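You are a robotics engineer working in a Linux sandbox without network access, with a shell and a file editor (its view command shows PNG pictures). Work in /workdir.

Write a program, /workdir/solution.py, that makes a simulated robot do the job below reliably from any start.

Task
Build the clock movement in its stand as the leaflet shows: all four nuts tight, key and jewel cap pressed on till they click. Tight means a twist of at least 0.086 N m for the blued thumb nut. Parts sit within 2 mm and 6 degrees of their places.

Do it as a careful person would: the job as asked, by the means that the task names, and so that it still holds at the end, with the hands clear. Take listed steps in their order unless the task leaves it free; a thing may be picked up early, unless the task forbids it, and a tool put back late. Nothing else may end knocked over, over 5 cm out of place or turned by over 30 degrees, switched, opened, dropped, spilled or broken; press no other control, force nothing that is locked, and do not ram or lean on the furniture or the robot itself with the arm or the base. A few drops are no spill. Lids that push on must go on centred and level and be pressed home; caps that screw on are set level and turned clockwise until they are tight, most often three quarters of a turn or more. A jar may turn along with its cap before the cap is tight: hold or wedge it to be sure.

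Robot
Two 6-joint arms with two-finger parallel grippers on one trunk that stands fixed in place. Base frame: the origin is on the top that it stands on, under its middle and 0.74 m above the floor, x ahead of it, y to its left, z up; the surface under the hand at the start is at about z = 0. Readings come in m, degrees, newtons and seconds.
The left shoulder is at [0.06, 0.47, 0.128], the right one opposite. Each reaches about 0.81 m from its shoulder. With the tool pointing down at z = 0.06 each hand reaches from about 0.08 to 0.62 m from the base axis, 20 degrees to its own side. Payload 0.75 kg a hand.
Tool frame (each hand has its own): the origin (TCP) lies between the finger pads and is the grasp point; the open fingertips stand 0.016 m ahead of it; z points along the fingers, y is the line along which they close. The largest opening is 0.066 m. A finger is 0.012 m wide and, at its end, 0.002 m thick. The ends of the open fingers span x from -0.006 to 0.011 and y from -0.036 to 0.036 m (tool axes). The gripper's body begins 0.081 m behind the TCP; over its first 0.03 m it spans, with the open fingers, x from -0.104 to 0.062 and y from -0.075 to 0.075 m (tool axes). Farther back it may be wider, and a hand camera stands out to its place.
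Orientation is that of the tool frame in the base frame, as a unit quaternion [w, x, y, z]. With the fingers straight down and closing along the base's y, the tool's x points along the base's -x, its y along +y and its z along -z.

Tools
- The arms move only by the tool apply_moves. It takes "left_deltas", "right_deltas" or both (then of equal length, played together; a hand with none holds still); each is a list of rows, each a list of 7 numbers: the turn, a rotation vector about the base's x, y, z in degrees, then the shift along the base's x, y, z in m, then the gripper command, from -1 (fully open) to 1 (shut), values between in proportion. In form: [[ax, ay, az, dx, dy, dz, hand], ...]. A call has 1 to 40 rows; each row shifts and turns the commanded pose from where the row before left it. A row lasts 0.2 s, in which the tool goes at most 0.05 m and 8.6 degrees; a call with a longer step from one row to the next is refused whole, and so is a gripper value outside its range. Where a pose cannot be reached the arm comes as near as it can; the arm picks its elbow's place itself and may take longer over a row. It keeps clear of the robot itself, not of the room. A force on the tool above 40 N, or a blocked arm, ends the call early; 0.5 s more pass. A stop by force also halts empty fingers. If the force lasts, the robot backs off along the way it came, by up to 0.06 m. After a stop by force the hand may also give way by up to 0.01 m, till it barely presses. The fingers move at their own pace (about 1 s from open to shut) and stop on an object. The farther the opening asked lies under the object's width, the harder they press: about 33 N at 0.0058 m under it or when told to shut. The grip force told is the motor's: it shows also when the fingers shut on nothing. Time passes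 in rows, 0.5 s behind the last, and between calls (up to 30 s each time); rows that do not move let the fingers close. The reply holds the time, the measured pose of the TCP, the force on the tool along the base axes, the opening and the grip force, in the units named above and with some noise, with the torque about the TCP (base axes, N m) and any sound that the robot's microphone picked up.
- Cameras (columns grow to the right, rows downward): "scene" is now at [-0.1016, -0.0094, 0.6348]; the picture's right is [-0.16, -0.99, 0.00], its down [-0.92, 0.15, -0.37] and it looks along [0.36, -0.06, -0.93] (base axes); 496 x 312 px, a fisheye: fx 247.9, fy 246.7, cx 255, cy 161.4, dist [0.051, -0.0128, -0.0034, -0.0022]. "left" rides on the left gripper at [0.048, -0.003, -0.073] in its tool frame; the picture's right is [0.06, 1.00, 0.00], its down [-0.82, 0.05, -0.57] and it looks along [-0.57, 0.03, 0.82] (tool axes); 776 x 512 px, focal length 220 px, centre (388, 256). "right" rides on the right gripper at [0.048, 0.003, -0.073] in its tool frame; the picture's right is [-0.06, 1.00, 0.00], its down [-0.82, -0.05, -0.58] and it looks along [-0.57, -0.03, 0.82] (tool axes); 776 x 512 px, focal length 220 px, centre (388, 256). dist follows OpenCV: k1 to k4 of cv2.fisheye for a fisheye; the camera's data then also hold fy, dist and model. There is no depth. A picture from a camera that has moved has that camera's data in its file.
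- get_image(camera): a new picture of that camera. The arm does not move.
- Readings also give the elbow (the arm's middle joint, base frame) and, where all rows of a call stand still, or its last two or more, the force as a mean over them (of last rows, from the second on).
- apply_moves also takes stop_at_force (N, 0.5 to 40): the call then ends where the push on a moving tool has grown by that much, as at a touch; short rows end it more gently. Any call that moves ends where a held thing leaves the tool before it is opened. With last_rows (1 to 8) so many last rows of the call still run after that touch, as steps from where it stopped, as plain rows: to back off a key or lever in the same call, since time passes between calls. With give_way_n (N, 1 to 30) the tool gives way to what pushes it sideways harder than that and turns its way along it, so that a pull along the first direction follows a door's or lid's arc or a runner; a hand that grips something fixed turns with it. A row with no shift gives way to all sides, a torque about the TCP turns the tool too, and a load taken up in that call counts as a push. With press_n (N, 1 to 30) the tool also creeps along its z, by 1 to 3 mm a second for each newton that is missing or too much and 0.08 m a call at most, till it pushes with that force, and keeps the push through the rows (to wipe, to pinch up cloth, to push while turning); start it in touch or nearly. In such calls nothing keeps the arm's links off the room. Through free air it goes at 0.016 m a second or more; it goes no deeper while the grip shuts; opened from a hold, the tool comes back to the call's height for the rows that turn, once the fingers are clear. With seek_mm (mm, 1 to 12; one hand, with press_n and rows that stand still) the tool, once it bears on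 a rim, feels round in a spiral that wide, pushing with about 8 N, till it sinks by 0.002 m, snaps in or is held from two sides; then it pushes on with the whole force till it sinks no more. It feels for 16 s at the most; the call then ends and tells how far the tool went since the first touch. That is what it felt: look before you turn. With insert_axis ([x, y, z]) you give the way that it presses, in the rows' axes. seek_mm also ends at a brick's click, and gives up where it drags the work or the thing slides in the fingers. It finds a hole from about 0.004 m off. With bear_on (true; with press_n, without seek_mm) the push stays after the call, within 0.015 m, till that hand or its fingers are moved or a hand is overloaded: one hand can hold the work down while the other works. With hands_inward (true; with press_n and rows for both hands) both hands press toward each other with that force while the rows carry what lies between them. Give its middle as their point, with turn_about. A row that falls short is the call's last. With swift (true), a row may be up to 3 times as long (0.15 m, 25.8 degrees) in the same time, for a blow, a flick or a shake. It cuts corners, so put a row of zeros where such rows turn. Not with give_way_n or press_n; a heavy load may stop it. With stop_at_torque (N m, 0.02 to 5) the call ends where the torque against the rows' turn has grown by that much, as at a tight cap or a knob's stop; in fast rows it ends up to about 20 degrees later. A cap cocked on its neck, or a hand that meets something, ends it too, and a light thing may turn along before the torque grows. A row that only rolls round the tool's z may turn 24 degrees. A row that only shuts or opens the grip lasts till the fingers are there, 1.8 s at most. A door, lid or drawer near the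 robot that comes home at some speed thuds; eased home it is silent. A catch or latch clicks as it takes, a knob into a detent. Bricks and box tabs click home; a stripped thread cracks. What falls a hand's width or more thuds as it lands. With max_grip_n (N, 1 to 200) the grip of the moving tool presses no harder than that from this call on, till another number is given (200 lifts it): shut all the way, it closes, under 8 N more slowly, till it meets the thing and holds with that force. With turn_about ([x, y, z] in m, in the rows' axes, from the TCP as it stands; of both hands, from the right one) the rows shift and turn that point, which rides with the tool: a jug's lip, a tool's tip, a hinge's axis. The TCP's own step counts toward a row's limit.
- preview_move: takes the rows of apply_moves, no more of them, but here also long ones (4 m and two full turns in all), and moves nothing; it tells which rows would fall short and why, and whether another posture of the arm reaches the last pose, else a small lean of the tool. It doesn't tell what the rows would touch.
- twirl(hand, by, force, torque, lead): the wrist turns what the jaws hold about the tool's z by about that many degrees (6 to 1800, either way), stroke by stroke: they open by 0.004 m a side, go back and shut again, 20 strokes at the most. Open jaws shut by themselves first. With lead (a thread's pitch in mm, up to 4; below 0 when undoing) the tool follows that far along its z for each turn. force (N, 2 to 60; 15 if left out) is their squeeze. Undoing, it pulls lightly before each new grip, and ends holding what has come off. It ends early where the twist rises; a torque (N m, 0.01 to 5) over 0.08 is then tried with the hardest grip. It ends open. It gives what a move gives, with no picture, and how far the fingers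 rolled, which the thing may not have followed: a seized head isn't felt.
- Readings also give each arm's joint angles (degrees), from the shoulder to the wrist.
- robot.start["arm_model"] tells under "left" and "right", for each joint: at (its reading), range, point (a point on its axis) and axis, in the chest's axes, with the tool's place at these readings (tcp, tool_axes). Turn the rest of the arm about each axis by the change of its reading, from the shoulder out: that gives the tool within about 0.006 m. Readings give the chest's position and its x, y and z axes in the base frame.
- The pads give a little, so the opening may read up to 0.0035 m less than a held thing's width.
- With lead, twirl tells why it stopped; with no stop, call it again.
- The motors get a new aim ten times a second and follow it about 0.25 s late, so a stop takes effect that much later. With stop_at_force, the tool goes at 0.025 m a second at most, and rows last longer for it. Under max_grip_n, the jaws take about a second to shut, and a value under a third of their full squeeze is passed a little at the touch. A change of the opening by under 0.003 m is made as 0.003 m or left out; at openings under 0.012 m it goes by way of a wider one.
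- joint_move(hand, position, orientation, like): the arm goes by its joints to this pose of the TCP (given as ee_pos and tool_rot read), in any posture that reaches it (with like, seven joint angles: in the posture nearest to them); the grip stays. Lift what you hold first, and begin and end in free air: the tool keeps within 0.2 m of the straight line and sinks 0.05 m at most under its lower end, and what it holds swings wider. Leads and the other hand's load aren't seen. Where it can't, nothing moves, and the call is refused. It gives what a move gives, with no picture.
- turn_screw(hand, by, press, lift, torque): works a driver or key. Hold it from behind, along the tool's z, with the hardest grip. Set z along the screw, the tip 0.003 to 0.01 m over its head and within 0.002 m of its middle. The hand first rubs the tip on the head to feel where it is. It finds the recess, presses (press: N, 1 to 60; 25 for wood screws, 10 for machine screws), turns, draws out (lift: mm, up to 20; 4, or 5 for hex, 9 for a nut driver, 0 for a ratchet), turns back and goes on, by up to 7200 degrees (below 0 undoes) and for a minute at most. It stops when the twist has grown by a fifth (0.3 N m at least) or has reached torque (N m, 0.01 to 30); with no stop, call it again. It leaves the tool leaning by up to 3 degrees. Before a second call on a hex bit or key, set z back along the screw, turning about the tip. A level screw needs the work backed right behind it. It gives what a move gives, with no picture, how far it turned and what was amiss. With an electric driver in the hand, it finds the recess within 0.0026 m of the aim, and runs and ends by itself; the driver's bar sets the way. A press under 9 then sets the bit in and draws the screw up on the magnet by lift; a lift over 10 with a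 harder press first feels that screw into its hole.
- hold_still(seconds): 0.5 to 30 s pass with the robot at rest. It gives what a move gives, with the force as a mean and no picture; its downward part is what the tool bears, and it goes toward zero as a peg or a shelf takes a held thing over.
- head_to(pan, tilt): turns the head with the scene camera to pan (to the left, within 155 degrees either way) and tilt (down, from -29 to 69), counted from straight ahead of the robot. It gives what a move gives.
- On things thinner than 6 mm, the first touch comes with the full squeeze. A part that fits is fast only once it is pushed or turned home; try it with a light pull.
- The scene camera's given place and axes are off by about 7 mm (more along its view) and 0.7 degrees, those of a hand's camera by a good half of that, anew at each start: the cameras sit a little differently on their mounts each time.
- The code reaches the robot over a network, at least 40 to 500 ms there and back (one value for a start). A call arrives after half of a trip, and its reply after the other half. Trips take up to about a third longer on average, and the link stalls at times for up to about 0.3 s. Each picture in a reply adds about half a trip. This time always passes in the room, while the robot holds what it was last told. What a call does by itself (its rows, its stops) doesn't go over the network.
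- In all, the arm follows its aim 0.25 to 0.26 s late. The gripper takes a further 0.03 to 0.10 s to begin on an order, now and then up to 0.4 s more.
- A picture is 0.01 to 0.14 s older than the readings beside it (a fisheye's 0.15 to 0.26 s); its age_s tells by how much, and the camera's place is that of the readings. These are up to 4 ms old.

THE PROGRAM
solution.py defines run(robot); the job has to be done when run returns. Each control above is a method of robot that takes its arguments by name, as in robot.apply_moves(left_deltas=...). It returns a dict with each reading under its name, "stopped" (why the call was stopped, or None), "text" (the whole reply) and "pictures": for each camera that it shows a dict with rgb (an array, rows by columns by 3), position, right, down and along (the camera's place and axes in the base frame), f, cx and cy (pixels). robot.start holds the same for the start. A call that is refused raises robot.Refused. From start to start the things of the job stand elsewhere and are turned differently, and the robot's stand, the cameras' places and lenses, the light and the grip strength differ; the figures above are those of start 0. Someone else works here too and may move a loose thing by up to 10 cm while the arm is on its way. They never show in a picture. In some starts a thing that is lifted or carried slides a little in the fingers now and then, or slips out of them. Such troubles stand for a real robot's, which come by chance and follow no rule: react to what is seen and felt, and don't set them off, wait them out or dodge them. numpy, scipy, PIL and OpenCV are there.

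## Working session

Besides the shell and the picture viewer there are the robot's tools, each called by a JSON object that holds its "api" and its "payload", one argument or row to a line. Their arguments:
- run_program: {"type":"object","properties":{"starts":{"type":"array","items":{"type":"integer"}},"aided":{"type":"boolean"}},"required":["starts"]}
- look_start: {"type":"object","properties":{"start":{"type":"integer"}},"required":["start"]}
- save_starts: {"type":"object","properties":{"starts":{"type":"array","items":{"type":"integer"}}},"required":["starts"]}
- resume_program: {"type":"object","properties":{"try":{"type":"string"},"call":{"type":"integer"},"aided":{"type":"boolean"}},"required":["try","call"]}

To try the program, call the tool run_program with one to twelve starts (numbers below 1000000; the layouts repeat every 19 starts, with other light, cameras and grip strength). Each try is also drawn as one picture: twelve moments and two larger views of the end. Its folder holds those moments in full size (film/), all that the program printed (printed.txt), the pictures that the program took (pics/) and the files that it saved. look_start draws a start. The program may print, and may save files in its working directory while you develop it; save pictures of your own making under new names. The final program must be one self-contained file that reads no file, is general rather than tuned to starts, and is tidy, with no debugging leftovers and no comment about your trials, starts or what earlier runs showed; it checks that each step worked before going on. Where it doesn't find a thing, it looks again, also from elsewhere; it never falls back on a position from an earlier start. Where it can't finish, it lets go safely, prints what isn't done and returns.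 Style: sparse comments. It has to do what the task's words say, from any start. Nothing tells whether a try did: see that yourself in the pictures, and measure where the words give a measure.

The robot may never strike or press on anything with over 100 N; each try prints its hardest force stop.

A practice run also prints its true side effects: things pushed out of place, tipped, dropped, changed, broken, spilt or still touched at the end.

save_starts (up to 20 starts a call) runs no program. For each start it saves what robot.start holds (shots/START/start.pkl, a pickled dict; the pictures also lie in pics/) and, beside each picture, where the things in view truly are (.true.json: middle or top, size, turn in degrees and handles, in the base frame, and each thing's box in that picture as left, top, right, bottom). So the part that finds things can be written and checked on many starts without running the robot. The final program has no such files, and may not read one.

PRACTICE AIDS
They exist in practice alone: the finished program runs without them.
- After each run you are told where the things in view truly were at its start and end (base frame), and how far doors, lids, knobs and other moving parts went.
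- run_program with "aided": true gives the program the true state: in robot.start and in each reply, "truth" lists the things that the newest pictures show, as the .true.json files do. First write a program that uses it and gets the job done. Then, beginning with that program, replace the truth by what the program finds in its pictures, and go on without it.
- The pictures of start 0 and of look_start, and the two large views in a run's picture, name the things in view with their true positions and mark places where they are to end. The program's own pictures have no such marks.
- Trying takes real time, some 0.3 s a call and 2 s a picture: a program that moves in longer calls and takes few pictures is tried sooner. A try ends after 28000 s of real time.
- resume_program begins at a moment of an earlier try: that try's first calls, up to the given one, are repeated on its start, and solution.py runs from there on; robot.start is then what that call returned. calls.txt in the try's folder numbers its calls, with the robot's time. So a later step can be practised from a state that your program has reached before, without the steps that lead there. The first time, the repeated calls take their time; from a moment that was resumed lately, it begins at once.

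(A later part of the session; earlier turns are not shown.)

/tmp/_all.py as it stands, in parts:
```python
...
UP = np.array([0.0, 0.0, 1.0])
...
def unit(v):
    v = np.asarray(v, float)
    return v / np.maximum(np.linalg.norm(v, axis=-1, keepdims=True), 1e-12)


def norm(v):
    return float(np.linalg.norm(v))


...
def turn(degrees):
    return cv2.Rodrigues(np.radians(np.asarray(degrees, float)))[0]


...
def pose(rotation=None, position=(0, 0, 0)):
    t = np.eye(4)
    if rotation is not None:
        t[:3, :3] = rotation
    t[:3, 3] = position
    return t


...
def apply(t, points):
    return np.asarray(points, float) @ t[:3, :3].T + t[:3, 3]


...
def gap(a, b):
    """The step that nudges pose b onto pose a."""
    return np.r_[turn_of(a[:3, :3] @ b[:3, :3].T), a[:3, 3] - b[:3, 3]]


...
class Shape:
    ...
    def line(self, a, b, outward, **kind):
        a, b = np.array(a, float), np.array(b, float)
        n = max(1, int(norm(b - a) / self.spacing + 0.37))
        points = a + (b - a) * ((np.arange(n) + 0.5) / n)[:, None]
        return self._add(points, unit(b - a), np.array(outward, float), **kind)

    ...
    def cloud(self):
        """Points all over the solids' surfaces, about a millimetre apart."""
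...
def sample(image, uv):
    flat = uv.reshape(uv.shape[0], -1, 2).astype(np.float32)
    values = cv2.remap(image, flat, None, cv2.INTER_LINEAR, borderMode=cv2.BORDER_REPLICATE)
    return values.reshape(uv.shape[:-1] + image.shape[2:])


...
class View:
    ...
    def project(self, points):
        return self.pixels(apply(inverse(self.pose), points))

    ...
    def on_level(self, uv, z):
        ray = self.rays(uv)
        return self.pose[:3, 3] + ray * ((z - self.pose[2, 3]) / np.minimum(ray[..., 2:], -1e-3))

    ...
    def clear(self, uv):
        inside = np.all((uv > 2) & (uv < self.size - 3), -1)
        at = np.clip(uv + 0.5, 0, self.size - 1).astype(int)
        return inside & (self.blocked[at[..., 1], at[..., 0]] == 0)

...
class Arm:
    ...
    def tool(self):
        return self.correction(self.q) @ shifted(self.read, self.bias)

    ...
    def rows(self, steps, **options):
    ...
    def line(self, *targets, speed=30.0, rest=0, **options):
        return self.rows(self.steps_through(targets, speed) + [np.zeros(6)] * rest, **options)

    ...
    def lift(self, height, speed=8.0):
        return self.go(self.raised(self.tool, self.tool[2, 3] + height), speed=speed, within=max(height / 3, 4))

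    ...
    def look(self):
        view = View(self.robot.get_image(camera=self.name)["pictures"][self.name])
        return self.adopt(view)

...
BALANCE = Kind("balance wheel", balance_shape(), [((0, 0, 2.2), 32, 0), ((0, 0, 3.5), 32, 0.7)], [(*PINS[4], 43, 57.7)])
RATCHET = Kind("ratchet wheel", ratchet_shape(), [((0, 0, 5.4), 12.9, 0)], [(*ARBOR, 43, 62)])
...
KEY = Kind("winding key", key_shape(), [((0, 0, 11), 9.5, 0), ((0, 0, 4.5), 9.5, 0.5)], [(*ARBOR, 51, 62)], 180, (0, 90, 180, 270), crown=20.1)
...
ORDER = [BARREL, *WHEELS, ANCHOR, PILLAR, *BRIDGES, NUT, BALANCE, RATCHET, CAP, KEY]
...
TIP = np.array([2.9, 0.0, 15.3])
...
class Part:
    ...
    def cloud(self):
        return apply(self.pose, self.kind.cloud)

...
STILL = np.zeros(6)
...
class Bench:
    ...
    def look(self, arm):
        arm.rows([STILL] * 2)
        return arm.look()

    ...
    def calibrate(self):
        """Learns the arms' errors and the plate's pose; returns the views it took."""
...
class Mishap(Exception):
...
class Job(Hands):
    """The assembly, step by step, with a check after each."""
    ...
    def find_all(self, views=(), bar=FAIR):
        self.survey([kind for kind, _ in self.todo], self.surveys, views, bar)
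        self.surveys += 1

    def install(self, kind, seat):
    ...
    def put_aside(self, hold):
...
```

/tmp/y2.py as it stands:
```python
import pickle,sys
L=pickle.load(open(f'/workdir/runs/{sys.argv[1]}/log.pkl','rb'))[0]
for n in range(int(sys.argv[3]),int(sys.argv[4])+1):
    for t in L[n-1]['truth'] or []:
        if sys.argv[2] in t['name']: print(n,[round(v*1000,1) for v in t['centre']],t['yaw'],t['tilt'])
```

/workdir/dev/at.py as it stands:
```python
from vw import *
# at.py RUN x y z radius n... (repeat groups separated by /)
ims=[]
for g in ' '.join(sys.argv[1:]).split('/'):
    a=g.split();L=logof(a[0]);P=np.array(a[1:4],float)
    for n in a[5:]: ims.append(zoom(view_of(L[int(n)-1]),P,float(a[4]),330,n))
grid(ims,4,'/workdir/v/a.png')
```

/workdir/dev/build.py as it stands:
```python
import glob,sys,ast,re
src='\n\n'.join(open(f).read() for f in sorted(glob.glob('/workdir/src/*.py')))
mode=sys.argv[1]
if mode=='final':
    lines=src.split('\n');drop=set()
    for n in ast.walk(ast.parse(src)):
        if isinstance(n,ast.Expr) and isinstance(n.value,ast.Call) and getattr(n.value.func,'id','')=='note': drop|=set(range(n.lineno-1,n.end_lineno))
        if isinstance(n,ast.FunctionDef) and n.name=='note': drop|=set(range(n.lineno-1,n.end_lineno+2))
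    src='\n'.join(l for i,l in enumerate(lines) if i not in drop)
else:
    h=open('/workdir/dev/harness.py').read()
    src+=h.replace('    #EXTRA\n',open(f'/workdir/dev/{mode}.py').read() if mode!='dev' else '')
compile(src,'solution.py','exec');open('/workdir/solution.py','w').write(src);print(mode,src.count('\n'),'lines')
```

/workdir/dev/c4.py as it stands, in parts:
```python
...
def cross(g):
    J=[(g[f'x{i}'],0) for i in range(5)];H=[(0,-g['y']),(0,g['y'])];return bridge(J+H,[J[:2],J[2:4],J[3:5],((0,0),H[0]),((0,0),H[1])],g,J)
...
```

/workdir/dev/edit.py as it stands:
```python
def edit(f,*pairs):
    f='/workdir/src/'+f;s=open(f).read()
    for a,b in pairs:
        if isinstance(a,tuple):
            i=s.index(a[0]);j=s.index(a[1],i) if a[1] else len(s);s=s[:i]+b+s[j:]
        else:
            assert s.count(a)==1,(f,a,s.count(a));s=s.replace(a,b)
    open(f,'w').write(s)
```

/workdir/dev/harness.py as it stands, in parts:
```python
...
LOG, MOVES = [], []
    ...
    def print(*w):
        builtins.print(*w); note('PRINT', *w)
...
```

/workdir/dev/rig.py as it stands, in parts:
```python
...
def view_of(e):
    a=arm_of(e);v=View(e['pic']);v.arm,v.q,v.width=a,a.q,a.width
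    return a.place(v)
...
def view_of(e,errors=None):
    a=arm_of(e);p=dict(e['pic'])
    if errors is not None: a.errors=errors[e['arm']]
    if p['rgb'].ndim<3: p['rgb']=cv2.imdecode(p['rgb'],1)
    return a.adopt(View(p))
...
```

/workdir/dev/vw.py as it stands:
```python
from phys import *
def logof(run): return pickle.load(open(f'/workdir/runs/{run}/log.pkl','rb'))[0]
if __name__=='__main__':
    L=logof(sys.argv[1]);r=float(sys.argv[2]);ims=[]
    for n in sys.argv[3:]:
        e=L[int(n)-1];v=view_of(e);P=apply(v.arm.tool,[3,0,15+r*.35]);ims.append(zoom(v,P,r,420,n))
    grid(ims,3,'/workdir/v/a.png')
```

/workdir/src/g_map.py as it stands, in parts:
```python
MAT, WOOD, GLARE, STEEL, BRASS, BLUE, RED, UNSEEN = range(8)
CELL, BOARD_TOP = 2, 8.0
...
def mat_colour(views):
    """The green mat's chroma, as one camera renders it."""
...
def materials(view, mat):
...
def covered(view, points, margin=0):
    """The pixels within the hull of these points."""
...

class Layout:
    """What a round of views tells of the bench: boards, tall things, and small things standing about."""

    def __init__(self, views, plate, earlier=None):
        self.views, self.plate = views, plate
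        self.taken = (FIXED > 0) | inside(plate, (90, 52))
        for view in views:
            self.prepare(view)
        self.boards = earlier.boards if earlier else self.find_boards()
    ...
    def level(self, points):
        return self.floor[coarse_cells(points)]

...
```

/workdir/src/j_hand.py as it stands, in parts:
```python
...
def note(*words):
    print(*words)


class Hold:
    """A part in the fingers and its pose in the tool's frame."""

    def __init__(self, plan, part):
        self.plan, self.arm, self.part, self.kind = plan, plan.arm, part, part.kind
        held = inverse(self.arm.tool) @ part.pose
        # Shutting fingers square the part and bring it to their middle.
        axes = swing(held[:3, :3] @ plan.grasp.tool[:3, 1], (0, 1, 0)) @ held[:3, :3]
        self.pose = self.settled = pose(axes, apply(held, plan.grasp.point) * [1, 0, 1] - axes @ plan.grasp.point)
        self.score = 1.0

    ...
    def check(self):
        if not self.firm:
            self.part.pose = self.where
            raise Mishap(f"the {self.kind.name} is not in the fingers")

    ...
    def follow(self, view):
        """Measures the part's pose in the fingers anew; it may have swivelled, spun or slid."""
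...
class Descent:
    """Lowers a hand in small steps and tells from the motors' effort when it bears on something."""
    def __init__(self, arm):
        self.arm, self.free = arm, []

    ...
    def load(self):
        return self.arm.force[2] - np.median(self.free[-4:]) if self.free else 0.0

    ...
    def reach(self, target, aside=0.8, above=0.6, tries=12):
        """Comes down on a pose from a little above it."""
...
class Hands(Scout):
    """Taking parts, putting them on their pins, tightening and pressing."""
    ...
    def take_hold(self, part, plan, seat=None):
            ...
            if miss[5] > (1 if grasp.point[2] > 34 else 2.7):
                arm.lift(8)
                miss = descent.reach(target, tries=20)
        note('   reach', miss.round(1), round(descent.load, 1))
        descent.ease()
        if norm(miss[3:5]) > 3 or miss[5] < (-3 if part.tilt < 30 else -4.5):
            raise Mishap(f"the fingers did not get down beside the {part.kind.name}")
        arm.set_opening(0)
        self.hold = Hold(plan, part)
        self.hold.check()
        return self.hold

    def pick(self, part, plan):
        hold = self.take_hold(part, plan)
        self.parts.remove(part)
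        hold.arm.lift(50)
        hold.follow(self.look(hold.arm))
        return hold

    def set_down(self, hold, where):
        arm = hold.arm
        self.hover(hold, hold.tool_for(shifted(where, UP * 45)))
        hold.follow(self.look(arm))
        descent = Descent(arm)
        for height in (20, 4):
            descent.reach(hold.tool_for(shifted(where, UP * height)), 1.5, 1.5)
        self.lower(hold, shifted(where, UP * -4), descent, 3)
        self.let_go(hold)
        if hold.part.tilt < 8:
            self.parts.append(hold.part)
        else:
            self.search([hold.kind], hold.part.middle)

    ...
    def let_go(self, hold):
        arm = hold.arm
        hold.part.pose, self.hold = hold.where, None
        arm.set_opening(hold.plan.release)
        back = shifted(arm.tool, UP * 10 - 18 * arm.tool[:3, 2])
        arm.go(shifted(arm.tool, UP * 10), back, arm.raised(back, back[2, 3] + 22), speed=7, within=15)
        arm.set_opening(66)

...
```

```bash
cd /workdir/dev; python - <<'E'
from edit import edit
edit('j_hand.py',('''        self.hold = Hold(plan, part)
        self.hold.check()''','''        self.hold = Hold(plan, part, views[-1])
        self.hold.check()'''),
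('''    def __init__(self, plan, part):
        self.plan, self.arm, self.part, self.kind = plan, plan.arm, part, part.kind
''','''    def __init__(self, plan, part, view):
        self.plan, self.arm, self.part, self.kind, self.first_view = plan, plan.arm, part, part.kind, view
'''),
(('''        hold.arm.lift(50)
        hold.follow(self.look(hold.arm))''','    def set_down'),'''        arm, start = hold.arm, hold.arm.tool
        for side in (1, -1, 1, -1, 0):
            arm.lift(26 if self.layout.level(part.middle) else 50)
            view = self.look(arm)
            if not hold.firm or not board_raised(hold.first_view, view, np.vstack([part.cloud(), apply(hold.where, part.kind.cloud)])):
                hold.follow(view)
                return hold
            print(f"The {part.kind.name} is caught on its board.")
            Descent(arm).reach(start, 1.5, 1.0)
            if side:
                self.pry(hold, side)
        self.let_go(hold)
        raise Mishap(f"the {part.kind.name} does not come off its board")

    def pry(self, hold, side):
        """Levers a part off a peg by rolling the hand over one fingertip, which holds the board down."""
        arm, start = hold.arm, hold.arm.tool
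        pivot, hinge = apply(start, TIP + [0, side * arm.width / 2, 0]), side * unit(np.cross(UP, start[:3, 1]))
        for angle in range(0, 27, 2):
            rolled = pose(turn(hinge * angle), pivot - turn(hinge * angle) @ pivot) @ start
            rolled[2, 3] -= pivot[2] - BOARD_TOP + 3
            arm.line(rolled, rest=1)
            note('   pry', side, angle, gap(arm.tool, rolled).round(1), arm.width, arm.force, arm.torque)
            if arm.stopped or not hold.firm:
                break

'''))
edit('g_map.py',('''class Layout:''','''def board_raised(before, after, cloud):
    """Whether wood has come to cover what was bare mat near a part."""
    points = after.on_level(np.dstack(np.meshgrid(*map(np.arange, after.size))), BOARD_TOP)
    was_mat = sample(np.uint8(materials(before, before.arm.mat) == MAT) * 255, before.project(points)) > 200
    near = (np.linalg.norm(points - cloud.mean(0), axis=2) < 150) & before.clear(before.project(points)) & ~covered(after, cloud, 6)
    newly = np.uint8(near & was_mat & np.isin(materials(after, after.arm.mat), (WOOD, GLARE)))
    note('   raised', cv2.erode(newly, np.ones((5, 5))).sum())
    return cv2.erode(newly, np.ones((5, 5))).sum() > 150


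class Layout:'''))
E
cat > /tmp/g2.py <<'E'
import sys;sys.path.insert(0,'/workdir/dev')
from vw import *
import re,load
out=[]
for f in sorted(glob.glob('/workdir/runs/03[4-9]*/notes.txt')):
    run=f.split('/')[-2]
    L=logof(run)
    if len(L)<60: continue
    mats={n:mat_colour([view_of(e) for e in L[4:26] if e['arm']==n]) for n in ('left','right')}
    for n,e in enumerate(L):
        if 'kind' in e and 'kind' not in L[n-1] and L[n-1]['arm']==e['arm'] and e['state'][e['arm']]['width']>3:
            a,b=view_of(L[n-1]),view_of(e);a.arm.mat=b.arm.mat=mats[e['arm']]
            k=[k for k in ORDER if k.name==e['kind']][0];c=apply(b.arm.tool@e['before'],k.cloud)
            if c[:,2].min()>70: continue
            got=[];load.note=lambda *w:got.append(w[1])
            board_raised(a,b,np.vstack([c,c-[0,0,42]]));out.append((int(got[0]),run,n+1,k.name))
print(len(out),sorted(out)[::-1][:16])
E
python /tmp/g2.py
```

```text
529 [(14512, '037_start98', 259, 'balance wheel'), (3252, '037_start98', 270, 'balance wheel'), (2996, '037_start98', 237, 'balance wheel'), (2404, '037_start98', 353, 'balance wheel'), (2070, '034_start3', 225, 'balance wheel'), (946, '035_start5', 273, 'straight bridge'), (372, '035_start13', 424, 'straight bridge'), (249, '037_start99', 121, 'pillar'), (245, '036_start5', 213, 'cross bridge'), (216, '034_start7', 195, 'straight bridge'), (23, '035_start16', 74, 'ratchet wheel'), (0, '037_start99', 191, 'winding key'), (0, '037_start99', 185, 'jewel cap'), (0, '037_start99', 179, 'ratchet wheel'), (0, '037_start99', 173, 'balance wheel'), (0, '037_start99', 163, 'thumb nut')]
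```

```bash
cd /workdir/dev; python - <<'E'
from vw import *
ims=[]
for run,n in (('035_start5',273),('035_start13',424),('037_start99',121),('036_start5',213)):
    L=logof(run);mats={k:mat_colour([view_of(e) for e in L[4:26] if e['arm']==k]) for k in ('left','right')}
    before,after=view_of(L[n-2]),view_of(L[n-1]);m=mats[L[n-1]['arm']]
    points = after.on_level(np.dstack(np.meshgrid(*map(np.arange, after.size))), BOARD_TOP)
    was_mat = sample(np.uint8(materials(before, m) == MAT) * 255, before.project(points)) > 200
    new=was_mat&np.isin(materials(after,m),(WOOD,GLARE))&before.clear(before.project(points))
    im=after.rgb[...,::-1].copy();im[cv2.erode(np.uint8(new),np.ones((5,5)))>0]=(255,0,255)
    ims.append(cv2.resize(np.hstack([before.rgb[:300,:,::-1],im[:300]]),None,fx=.8,fy=.8))
cv2.imwrite('/workdir/v/a.png',np.vstack(ims))
E
```

```text
(no output)
```

View /workdir/v/a.png

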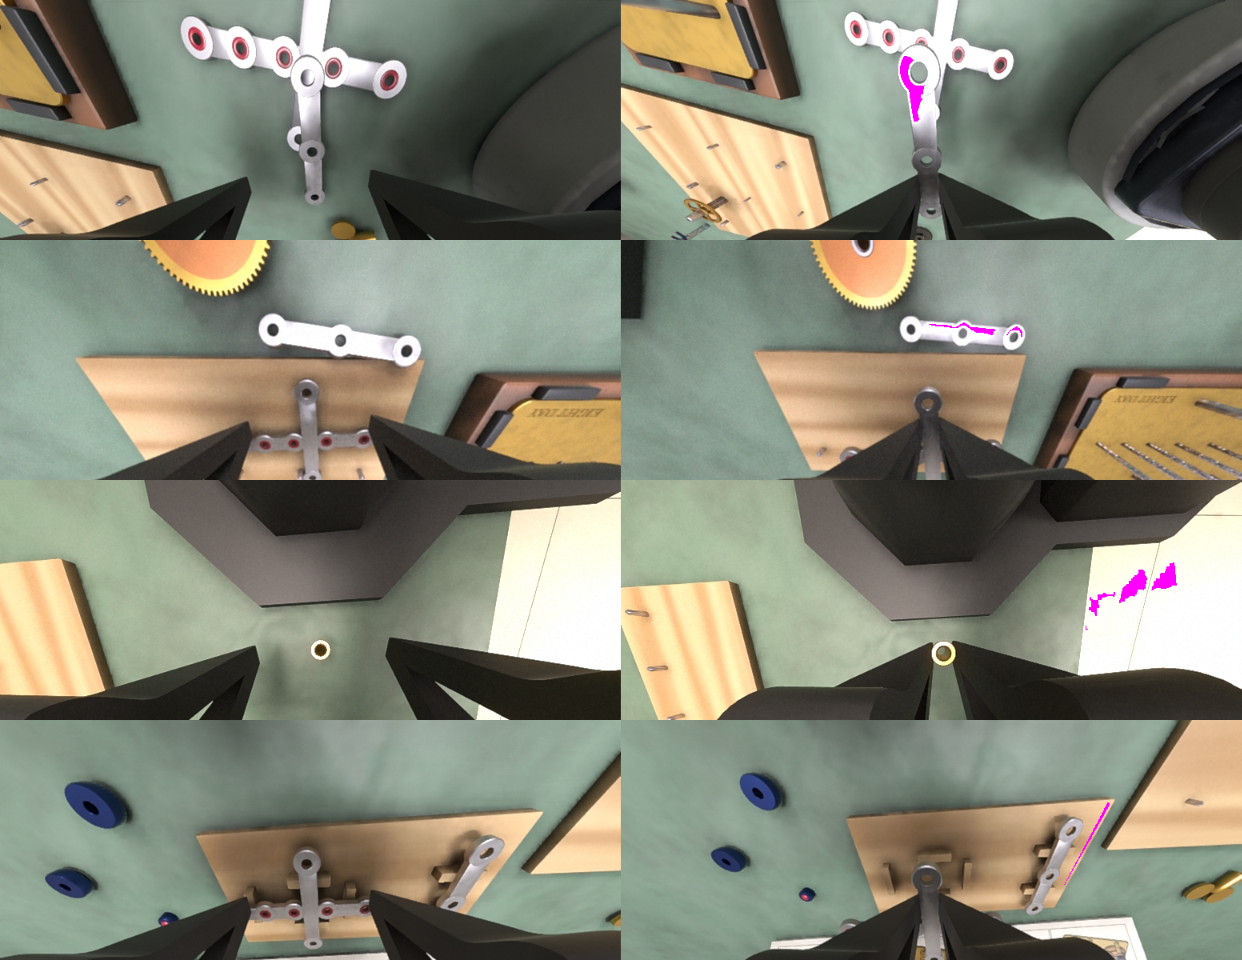

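```bash
cd /workdir/dev; python - <<'E'
from edit import edit
edit('g_map.py',('np.isin(materials(after, after.arm.mat), (WOOD, GLARE)))','(materials(after, after.arm.mat) == WOOD))'))
edit('j_hand.py',(('''        arm, start = hold.arm, hold.arm.tool
        for side in (1, -1, 1''','                hold.follow(view)'),'''        arm, start, on_board = hold.arm, hold.arm.tool, self.layout.level(part.middle) > 0
        for side in (1, -1, 1, -1, 0):
            arm.lift(28 if on_board else 50)
            view, swept = self.look(arm), np.vstack([part.cloud(), apply(hold.where, part.kind.cloud)])
            if not (on_board and hold.firm and board_raised(hold.first_view, view, swept)):
'''))
E
cat > lab2.py <<'E'
    import os
    key = int(os.getcwd().split('start')[-1])
    def put_on2(s, hold, seat):
        s.look(hold.arm); print('HELD', [(t['name'], t['centre'], t['tilt']) for t in LOG[-1]['truth'] if 'balance' in t['name']]); s.put_aside(hold)
    def build2(s):
        s.todo = [(k, k.seats[0]) for k in (BALANCE, KEY, RATCHET)]
        s.find_all(s.calibrate())
        BALANCE.headings = [{3: 0, 22: 45, 41: 330, 60: 75}[key]]
        s.install(BALANCE, BALANCE.seats[0])
    Hands.put_on, Job.build, Job.secure = put_on2, build2, lambda *a: True
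E
python build.py lab2
```

```text
lab2 2572 lines
```

{"api": "run_program", "payload": {
  "starts": [3,22,41,60],
  "aided": true
}}

```text
start 3: the program ran to its end; ended at 571 s after 340 calls; force stops 4, the hardest at 65 N; side effects: none; picture: runs/038_start3/film.png
truly, at the start (base frame, m): spring barrel middle [0.136, 0.191, 0.01], turned -84.0 degrees; large clock wheel middle [0.055, 0.248, 0.019], turned -84.0 degrees; medium clock wheel middle [0.174, 0.061, 0.019], turned 3.0 degrees; small clock wheel middle [0.275, 0.121, 0.019], turned 65.0 degrees; escape wheel middle [0.373, 0.366, 0.019], turned -39.0 degrees; pallet anchor middle [0.454, 0.327, 0.019], turned -43.0 degrees; brass pillar middle [0.447, -0.16, 0.019], turned -51.0 degrees; brass pillar middle [0.341, -0.328, 0.027], turned 50.0 degrees; brass pillar middle [0.359, -0.084, 0.019], turned 150.0 degrees; brass pillar middle [0.126, -0.107, 0.019], turned 34.0 degrees; straight bridge middle [0.43, 0.04, 0.02], turned -90.0 degrees; cross bridge middle [0.43, -0.057, 0.021], turned -90.0 degrees; ratchet wheel middle [0.395, 0.189, 0.012], turned 37.0 degrees; balance wheel middle [0.258, 0.278, 0.014], turned 120.0 degrees; blued thumb nut middle [0.202, -0.177, 0.006], turned 159.0 degrees; blued thumb nut middle [0.378, -0.164, 0.009], turned -76.0 degrees
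truly, at the end (base frame, m): spring barrel middle [0.136, 0.191, 0.01], turned -84.0 degrees; large clock wheel middle [0.055, 0.248, 0.019], turned -84.0 degrees; medium clock wheel middle [0.174, 0.061, 0.019], turned 3.0 degrees; small clock wheel middle [0.28, 0.11, 0.011], turned 49.0 degrees; escape wheel middle [0.373, 0.366, 0.019], turned -39.0 degrees; pallet anchor middle [0.454, 0.327, 0.019], turned -43.0 degrees; brass pillar middle [0.447, -0.16, 0.019], turned -51.0 degrees; brass pillar middle [0.341, -0.328, 0.027], turned 50.0 degrees; brass pillar middle [0.359, -0.084, 0.019], turned 150.0 degrees; brass pillar middle [0.126, -0.107, 0.019], turned 34.0 degrees; straight bridge middle [0.43, 0.04, 0.02], turned -90.0 degrees; cross bridge middle [0.43, -0.057, 0.021], turned -90.0 degrees; ratchet wheel middle [0.444, 0.215, 0.004], turned 54.0 degrees; balance wheel middle [0.15, 0.303, 0.005], turned 55.0 degrees; blued thumb nut middle [0.202, -0.177, 0.006], turned 159.0 degrees; blued thumb nut middle [0.378, -0.164, 0.009], turned -76.0 degrees
The balance wheel is caught on its board.
The balance wheel is caught on its board.
The balance wheel is caught on its board.
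The balance wheel is caught on its board.
The balance wheel is caught on its board.
Trying again: the balance wheel does not come off its board.
Trying again: the balance wheel is not where it was.
HELD [('balance wheel', [0.297, 0.254, 0.042], 0)]
The movement is built.
real 357 s 83 pics

start 22: the program ran to its end; ended at 567 s after 322 calls; force stops 4, the hardest at 64 N; side effects: none; picture: runs/038_start22/film.png
truly, at the start (base frame, m): spring barrel middle [0.136, 0.191, 0.01], turned -84.0 degrees; large clock wheel middle [0.055, 0.248, 0.019], turned -84.0 degrees; medium clock wheel middle [0.174, 0.061, 0.019], turned 3.0 degrees; small clock wheel middle [0.275, 0.121, 0.019], turned 65.0 degrees; escape wheel middle [0.373, 0.366, 0.019], turned -39.0 degrees; pallet anchor middle [0.454, 0.327, 0.019], turned -43.0 degrees; brass pillar middle [0.447, -0.16, 0.019], turned -51.0 degrees; brass pillar middle [0.341, -0.328, 0.027], turned 50.0 degrees; brass pillar middle [0.359, -0.084, 0.019], turned 150.0 degrees; brass pillar middle [0.126, -0.107, 0.019], turned 34.0 degrees; straight bridge middle [0.43, 0.04, 0.02], turned -90.0 degrees; cross bridge middle [0.43, -0.057, 0.021], turned -90.0 degrees; ratchet wheel middle [0.395, 0.189, 0.012], turned 37.0 degrees; balance wheel middle [0.258, 0.278, 0.014], turned 120.0 degrees; blued thumb nut middle [0.202, -0.177, 0.006], turned 159.0 degrees; blued thumb nut middle [0.378, -0.164, 0.009], turned -76.0 degrees
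truly, at the end (base frame, m): spring barrel middle [0.136, 0.191, 0.01], turned -84.0 degrees; large clock wheel middle [0.055, 0.248, 0.019], turned -84.0 degrees; medium clock wheel middle [0.174, 0.061, 0.019], turned 3.0 degrees; small clock wheel middle [0.275, 0.121, 0.019], turned 65.0 degrees; escape wheel middle [0.373, 0.366, 0.019], turned -39.0 degrees; brass pillar middle [0.447, -0.16, 0.019], turned -51.0 degrees; brass pillar middle [0.341, -0.328, 0.027], turned 50.0 degrees; brass pillar middle [0.126, -0.107, 0.019], turned 34.0 degrees; straight bridge middle [0.43, 0.04, 0.02], turned -90.0 degrees; cross bridge middle [0.43, -0.057, 0.021], turned -90.0 degrees; ratchet wheel middle [0.402, 0.147, 0.012], turned 33.0 degrees; balance wheel middle [0.151, 0.304, 0.005], turned 107.0 degrees; blued thumb nut middle [0.202, -0.177, 0.006], turned 159.0 degrees; blued thumb nut middle [0.378, -0.164, 0.009], turned -76.0 degrees; blued thumb nut middle [0.193, -0.114, 0.006], turned 23.0 degrees; blued thumb nut middle [0.075, -0.139, 0.006], turned 1.0 degrees
The balance wheel is caught on its board.
The balance wheel is caught on its board.
The balance wheel is caught on its board.
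The balance wheel is caught on its board.
The balance wheel is caught on its board.
Trying again: the balance wheel does not come off its board.
HELD [('balance wheel', [0.258, 0.278, 0.039], 0)]
The movement is built.
real 360 s 77 pics

start 41: the program ran to its end; ended at 552 s after 319 calls; force stops 4, the hardest at 62 N; side effects: none; picture: runs/038_start41/film.png
truly, at the start (base frame, m): spring barrel middle [0.136, 0.191, 0.01], turned -84.0 degrees; large clock wheel middle [0.055, 0.248, 0.019], turned -84.0 degrees; medium clock wheel middle [0.174, 0.061, 0.019], turned 3.0 degrees; small clock wheel middle [0.275, 0.121, 0.019], turned 65.0 degrees; escape wheel middle [0.373, 0.366, 0.019], turned -39.0 degrees; pallet anchor middle [0.454, 0.327, 0.019], turned -43.0 degrees; brass pillar middle [0.447, -0.16, 0.019], turned -51.0 degrees; brass pillar middle [0.341, -0.328, 0.027], turned 50.0 degrees; brass pillar middle [0.359, -0.084, 0.019], turned 150.0 degrees; straight bridge middle [0.43, 0.04, 0.02], turned -90.0 degrees; cross bridge middle [0.43, -0.057, 0.021], turned -90.0 degrees; ratchet wheel middle [0.395, 0.189, 0.012], turned 37.0 degrees; balance wheel middle [0.258, 0.278, 0.014], turned 120.0 degrees; blued thumb nut middle [0.378, -0.164, 0.009], turned -76.0 degrees; blued thumb nut middle [0.075, -0.139, 0.006], turned 1.0 degrees; winding key middle [0.329, 0.235, 0.013], turned -53.0 degrees
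truly, at the end (base frame, m): spring barrel middle [0.136, 0.191, 0.01], turned -84.0 degrees; large clock wheel middle [0.055, 0.248, 0.019], turned -84.0 degrees; medium clock wheel middle [0.174, 0.061, 0.019], turned 3.0 degrees; small clock wheel middle [0.275, 0.121, 0.019], turned 65.0 degrees; escape wheel middle [0.373, 0.366, 0.019], turned -39.0 degrees; brass pillar middle [0.447, -0.16, 0.019], turned -51.0 degrees; brass pillar middle [0.341, -0.328, 0.027], turned 50.0 degrees; brass pillar middle [0.126, -0.107, 0.019], turned 34.0 degrees; straight bridge middle [0.43, 0.04, 0.02], turned -90.0 degrees; cross bridge middle [0.43, -0.057, 0.021], turned -90.0 degrees; ratchet wheel middle [0.422, 0.177, 0.012], turned 42.0 degrees; balance wheel middle [0.151, 0.3, 0.005], turned 84.0 degrees; blued thumb nut middle [0.202, -0.177, 0.006], turned 159.0 degrees; blued thumb nut middle [0.378, -0.164, 0.009], turned -76.0 degrees; blued thumb nut middle [0.193, -0.114, 0.006], turned 23.0 degrees; blued thumb nut middle [0.075, -0.139, 0.006], turned 1.0 degrees
The balance wheel is caught on its board.
The balance wheel is caught on its board.
The balance wheel is caught on its board.
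The balance wheel is caught on its board.
The balance wheel is caught on its board.
Trying again: the balance wheel does not come off its board.
HELD [('balance wheel', [0.264, 0.276, 0.041], 0)]
The movement is built.
real 365 s 77 pics

start 60: the program ran to its end; ended at 528 s after 317 calls; force stops 4, the hardest at 50 N; side effects: none; picture: runs/038_start60/film.png
truly, at the start (base frame, m): spring barrel middle [0.136, 0.191, 0.01], turned -84.0 degrees; large clock wheel middle [0.055, 0.248, 0.019], turned -84.0 degrees; medium clock wheel middle [0.174, 0.061, 0.019], turned 3.0 degrees; small clock wheel middle [0.275, 0.121, 0.019], turned 65.0 degrees; escape wheel middle [0.373, 0.366, 0.019], turned -39.0 degrees; pallet anchor middle [0.454, 0.327, 0.019], turned -43.0 degrees; brass pillar middle [0.447, -0.16, 0.019], turned -51.0 degrees; brass pillar middle [0.341, -0.328, 0.027], turned 50.0 degrees; brass pillar middle [0.359, -0.084, 0.019], turned 150.0 degrees; straight bridge middle [0.43, 0.04, 0.02], turned -90.0 degrees; cross bridge middle [0.43, -0.057, 0.021], turned -90.0 degrees; ratchet wheel middle [0.395, 0.189, 0.012], turned 37.0 degrees; balance wheel middle [0.258, 0.278, 0.014], turned 120.0 degrees; blued thumb nut middle [0.202, -0.177, 0.006], turned 159.0 degrees; blued thumb nut middle [0.378, -0.164, 0.009], turned -76.0 degrees; blued thumb nut middle [0.193, -0.114, 0.006], turned 23.0 degrees
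truly, at the end (base frame, m): spring barrel middle [0.136, 0.191, 0.01], turned -84.0 degrees; large clock wheel middle [0.055, 0.248, 0.019], turned -84.0 degrees; medium clock wheel middle [0.174, 0.061, 0.019], turned 3.0 degrees; small clock wheel middle [0.275, 0.121, 0.019], turned 65.0 degrees; escape wheel middle [0.373, 0.366, 0.019], turned -39.0 degrees; brass pillar middle [0.447, -0.16, 0.019], turned -51.0 degrees; brass pillar middle [0.341, -0.328, 0.027], turned 50.0 degrees; brass pillar middle [0.359, -0.084, 0.019], turned 150.0 degrees; brass pillar middle [0.126, -0.107, 0.019], turned 34.0 degrees; straight bridge middle [0.43, 0.04, 0.02], turned -90.0 degrees; cross bridge middle [0.43, -0.057, 0.021], turned -90.0 degrees; ratchet wheel middle [0.406, 0.152, 0.012], turned 34.0 degrees; balance wheel middle [0.15, 0.305, 0.005], turned 70.0 degrees; blued thumb nut middle [0.202, -0.177, 0.006], turned 159.0 degrees; blued thumb nut middle [0.378, -0.164, 0.009], turned -76.0 degrees; blued thumb nut middle [0.193, -0.114, 0.006], turned 23.0 degrees
The balance wheel is caught on its board.
The balance wheel is caught on its board.
The balance wheel is caught on its board.
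The balance wheel is caught on its board.
The balance wheel is caught on its board.
Trying again: the balance wheel does not come off its board.
HELD [('balance wheel', [0.257, 0.276, 0.038], 0)]
The movement is built.
real 328 s 75 pics
```

```bash
cd /workdir; grep -v "^.*\(identify\|lead\)" runs/038_start22/notes.txt | cut -c1-170 | head -75; grep -h "raised\|STOPPED" runs/038_start{3,41,60}/notes.txt | cut -c1-110
```

```text
[222s 59p 126m] balance wheel at [259. 276.  13.] tilt 1 left 45 20 cost 2.0 direct
[229s 60p 129m]    sight 0.75 [ 0.1 -0.1  0.  -0.7  1.6  1.9]
[230s 61p 131m]    sight 0.74 [ 0.2 -0.2  0.  -0.2 -0.   0.1]
[233s 61p 139m]    reach [-0.   0.2 -0.2 -0.1 -0.4  1.3] 2.7
[236s 62p 142m]    raised 1276
[236s 62p 142m] PRINT The balance wheel is caught on its board.
[243s 62p 149m]    pry 1 0 [ 0.2 -0.5 -0.5 -0.  -0.3  7.1] 30.4 [-6.4  3.6 31. ] [0.51 0.48 0.27]
[244s 62p 150m]    STOPPED left stopped in row 2 (left hand): the force on the tool passed its limit at 64 N (the readings [257. 276.  28.] [-2.4  6.2  1. ]
[244s 62p 150m]    pry 1 2 [ 1.1  0.3 -1.1  0.2 -0.6  7. ] 30.4 [-2.4  6.2  1. ] [-0.12  0.04 -0.03]
[247s 63p 152m]    raised 1281
[247s 63p 152m] PRINT The balance wheel is caught on its board.
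[257s 63p 159m]    pry -1 0 [ 0.1 -0.6 -0.4  0.   0.1  7.3] 30.4 [-6.7  1.7 30.4] [0.44 0.43 0.22]
[258s 63p 160m]    STOPPED left stopped in row 2 (left hand): the force on the tool passed its limit at 44 N (the readings [259. 274.  28.] [ 0.2 -3.8  4.5]
[258s 63p 160m]    pry -1 2 [-1.1 -1.5 -0.3  0.4 -0.3  6.9] 30.4 [ 0.2 -3.8  4.5] [-0.16  0.06  0.03]
[262s 64p 162m]    raised 1245
[262s 64p 162m] PRINT The balance wheel is caught on its board.
[271s 64p 169m]    pry 1 0 [ 0.2 -0.6 -0.2  0.   0.1  7. ] 30.4 [-9.9  4.4 34.6] [0.48 0.51 0.27]
[272s 64p 170m]    STOPPED left stopped in row 2 (left hand): the force on the tool passed its limit at 54 N (the readings [257. 276.  28.] [-2.9  5.3  2.1]
[272s 64p 170m]    pry 1 2 [ 1.3  0.5 -0.6  0.5 -0.2  7. ] 30.4 [-2.9  5.3  2.1] [-0.29  0.07 -0.24]
[275s 65p 172m]    raised 1414
[275s 65p 172m] PRINT The balance wheel is caught on its board.
[284s 65p 179m]    pry -1 0 [ 0.1 -0.6 -0.3  0.1 -0.1  7.2] 30.4 [-3.7 -1.2 27.4] [0.53 0.51 0.4 ]
[285s 65p 180m]    STOPPED left stopped in row 2 (left hand): the force on the tool passed its limit at 42 N (the readings [258. 274.  28.] [ 0.8 -4.6  4.6]
[285s 65p 180m]    pry -1 2 [-0.8 -1.5 -0.3  0.5 -0.4  7. ] 30.4 [ 0.8 -4.6  4.6] [0.01 0.11 0.11]
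[289s 66p 182m]    raised 1414
[289s 66p 182m] PRINT The balance wheel is caught on its board.
[301s 66p 191m] PRINT Trying again: the balance wheel does not come off its board.
[321s 72p 206m] balance wheel at [260. 273.  15.] tilt 1 left 45 32 cost 1.7 direct
[325s 73p 208m]    sight 0.75 [-0.  -0.   0.   0.2 -0.2 -0.6]
[327s 74p 210m]    sight 0.76 [-0.1 -0.1 -0.  -0.  -0.1  0.1]
[331s 74p 216m]    reach [-0.2  0.2  0.1 -0.5  1.1 -1.3] 9.5
[335s 75p 220m]    raised 0
[335s 75p 220m]    follow 0 0.68 [ 0.3 -0.1 -0.8] [-0.1 -0.1 -0.1] [0.68 0.68 0.68 0.68 0.41 0.68 0.68 0.68]
[337s 76p 221m] PRINT HELD [('balance wheel', [0.258, 0.278, 0.039], 0)]
[340s 77p 223m]    follow 0 0.69 [ 0.  -0.  -0.1] [-0. -0.  0.] [0.69 0.7  0.7  0.7  0.42 0.7  0.7  0.69]
[350s 77p 233m]    lower [ 0.6 -0.2  8.2] -0.2 [ 0.  -1.2  4.5]
[351s 77p 234m]    lower [ 0.1 -0.5  5.1] 6.6 [-0.9 -1.3 11.3]
[352s 77p 235m]    lower [ 0.2 -0.5  4.5] 17.2 [-3.7 -0.6 21.9]
[355s 77p 239m] PRINT The movement is built.
[218s 60p 134m]    raised 1846
[228s 60p 142m]    STOPPED left stopped in row 2 (left hand): the force on the tool passed its limit at 65 N (
[231s 61p 144m]    raised 1259
[238s 61p 152m]    STOPPED left stopped in row 2 (left hand): the force on the tool passed its limit at 49 N (
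[241s 62p 154m]    raised 1522
[252s 62p 162m]    STOPPED left stopped in row 2 (left hand): the force on the tool passed its limit at 45 N (
[255s 63p 164m]    raised 1116
[266s 63p 173m]    STOPPED left stopped in row 2 (left hand): the force on the tool passed its limit at 44 N (
[269s 64p 175m]    raised 1206
[336s 81p 233m]    raised 0
[249s 62p 141m]    raised 3474
[258s 62p 148m]    STOPPED left stopped in row 2 (left hand): the force on the tool passed its limit at 52 N (
[261s 63p 150m]    raised 667
[272s 63p 158m]    STOPPED left stopped in row 2 (left hand): the force on the tool passed its limit at 40 N (
[275s 64p 160m]    raised 3287
[285s 64p 168m]    STOPPED left stopped in row 2 (left hand): the force on the tool passed its limit at 62 N (
[289s 65p 170m]    raised 1829
[300s 65p 178m]    STOPPED left stopped in row 2 (left hand): the force on the tool passed its limit at 40 N (
[303s 66p 180m]    raised 1094
[346s 75p 218m]    raised 0
[218s 60p 137m]    raised 4278
[227s 60p 145m]    STOPPED left stopped in row 2 (left hand): the force on the tool passed its limit at 47 N (
[229s 61p 147m]    raised 2636
[236s 61p 155m]    STOPPED left stopped in row 2 (left hand): the force on the tool passed its limit at 40 N (
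[238s 62p 157m]    raised 2368
[247s 62p 165m]    STOPPED left stopped in row 2 (left hand): the force on the tool passed its limit at 50 N (
[251s 63p 167m]    raised 1805
[259s 63p 174m]    STOPPED left stopped in row 2 (left hand): the force on the tool passed its limit at 40 N (
[262s 64p 176m]    raised 1422
[305s 73p 217m]    raised 0
```

```bash
cd /workdir/dev; python /tmp/y2.py 038_start22 balance 60 75 | uniq -f1; python /tmp/y2.py 038_start60 balance 58 73 | uniq -f1; grep -h "balance wheel at\|reach" ../runs/038_start{3,41,60}/notes.txt | cut -c1-120; python at.py 038_start22 259 275 13 26 61 62 66 74 75 / 038_start60 259 275 13 26 59 72 73
```

```text
60 [258.0, 278.0, 14.0] 120.0 0
62 [257.0, 282.0, 34.0] 120.0 2
63 [256.0, 280.0, 34.0] 120.0 1
64 [258.0, 280.0, 34.0] 121.0 2
65 [257.0, 282.0, 36.0] 121.0 2
66 [257.0, 281.0, 35.0] 121.0 3
67 [260.0, 274.0, 13.0] 107.0 0
75 [258.0, 278.0, 39.0] 108.0 0
58 [258.0, 278.0, 14.0] 120.0 0
60 [254.0, 281.0, 35.0] 120.0 2
61 [255.0, 282.0, 34.0] 122.0 2
62 [255.0, 280.0, 35.0] 123.0 3
63 [255.0, 280.0, 35.0] 124.0 3
64 [257.0, 279.0, 35.0] 124.0 3
65 [259.0, 273.0, 13.0] 103.0 0
73 [257.0, 276.0, 37.0] 102.0 0
[200s 57p 120m] balance wheel at [259. 277.  13.] tilt 1 left 0 20 cost 1.1 direct
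[214s 59p 131m]    reach [ 0.1  0.1  0.1 -0.2 -0.6  0.2] -0.4
[300s 70p 200m] balance wheel at [261. 273.  15.] tilt 0 left 0 32 cost 1.9 direct
[324s 78p 219m] balance wheel at [296. 252.  15.] tilt 0 left 0 -22 cost 2.8 direct
[332s 80p 229m]    reach [-0.  -0.2  0.2  0.3  0.4 -0.1] 1.3
[233s 59p 122m] balance wheel at [259. 276.  13.] tilt 1 left 330 20 cost 2.6 direct
[244s 61p 138m]    reach [-0.1 -0.   0.2  0.3 -0.1  0.3] -3.1
[334s 72p 204m] balance wheel at [260. 274.  15.] tilt 1 left 330 -22 cost 2.4 direct
[341s 74p 214m]    reach [ 0.1 -0.1  0.2  0.6 -0.1 -0.2] 1.8
[199s 57p 122m] balance wheel at [260. 275.  12.] tilt 1 left 75 20 cost 2.1 direct
[214s 59p 134m]    reach [-0.   0.1  0.  -0.6 -0.3 -0.4] 0.6
[290s 70p 200m] balance wheel at [259. 271.  15.] tilt 0 left 75 32 cost 1.8 direct
[301s 72p 213m]    reach [-0.2  0.2 -0.  -0.4 -0.  -1.2] 9.7
```

View /workdir/v/a.png

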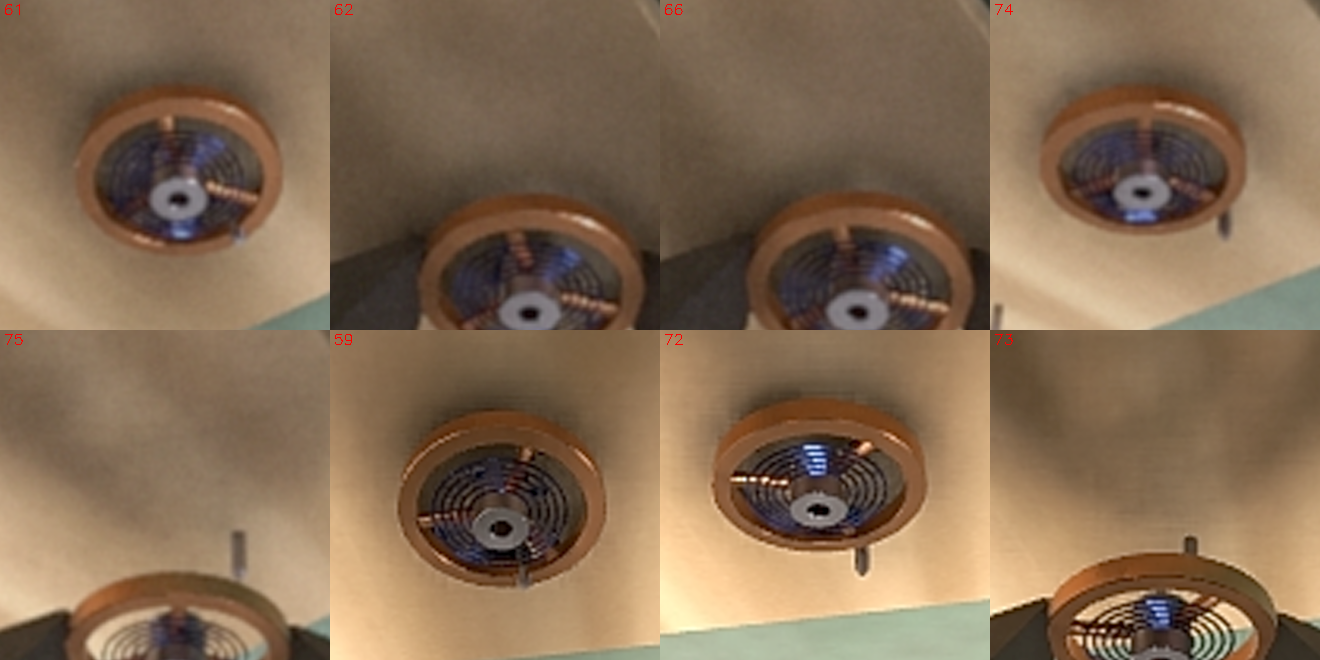

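```bash
cd /workdir/dev; python - <<'E'
from edit import edit
edit('j_hand.py',(('''        arm, start = hold.arm, hold.arm.tool
        pivot, hinge''','    def set_down'),'''        arm = hold.arm
        pivot, hinge = TIP + [0, side * arm.width / 2, 0], side * unit(np.cross(UP, arm.tool[:3, 1]))
        for _ in range(12):
            shift = np.radians(np.cross(2 * hinge, arm.tool[:3, :3] @ -pivot))
            arm.rows([np.r_[2 * hinge, shift + UP * np.clip((arm.force[2] - 14) / 6, -1, 2)], STILL])
            note('   pry', side, apply(arm.tool, pivot).round(1), arm.tool[2, 1].round(2), arm.width, arm.force, arm.torque)
            if arm.stopped or not hold.firm:
                break

'''))
E
cat > lab2.py <<'E'
    import os
    key = int(os.getcwd().split('start')[-1])
    def put_on2(s, hold, seat):
        s.look(hold.arm); print('HELD', [(t['name'], t['centre'], t['tilt']) for t in LOG[-1]['truth'] if 'balance' in t['name']]); s.put_aside(hold)
    def build2(s):
        s.todo = [(k, k.seats[0]) for k in (BALANCE, KEY, RATCHET)]
        s.find_all(s.calibrate())
        BALANCE.headings = [{3: 0, 22: 0, 41: 0, 60: 75}[key]]
        s.install(BALANCE, BALANCE.seats[0])
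    def release(s, hold, side):
        s.let_go(hold); raise Mishap('lab release')
    def twisting(s, hold, side):
        a = hold.arm
        for k in range(16):
            a.rows([np.r_[0, 0, 3 * side * (1 if 3 < k < 9 else -1 if k > 10 else 0), 0, 0, np.clip((a.force[2] - 20) / 6, -1, 2)], STILL]); note('   tw', a.force, a.torque)
        release(s, hold, side)
    if key == 3: Hands.pry = release
    if key == 41: Hands.pry = twisting
    Hands.put_on, Job.build, Job.secure = put_on2, build2, lambda *a: True
E
python build.py lab2
```

```text
lab2 2580 lines
```

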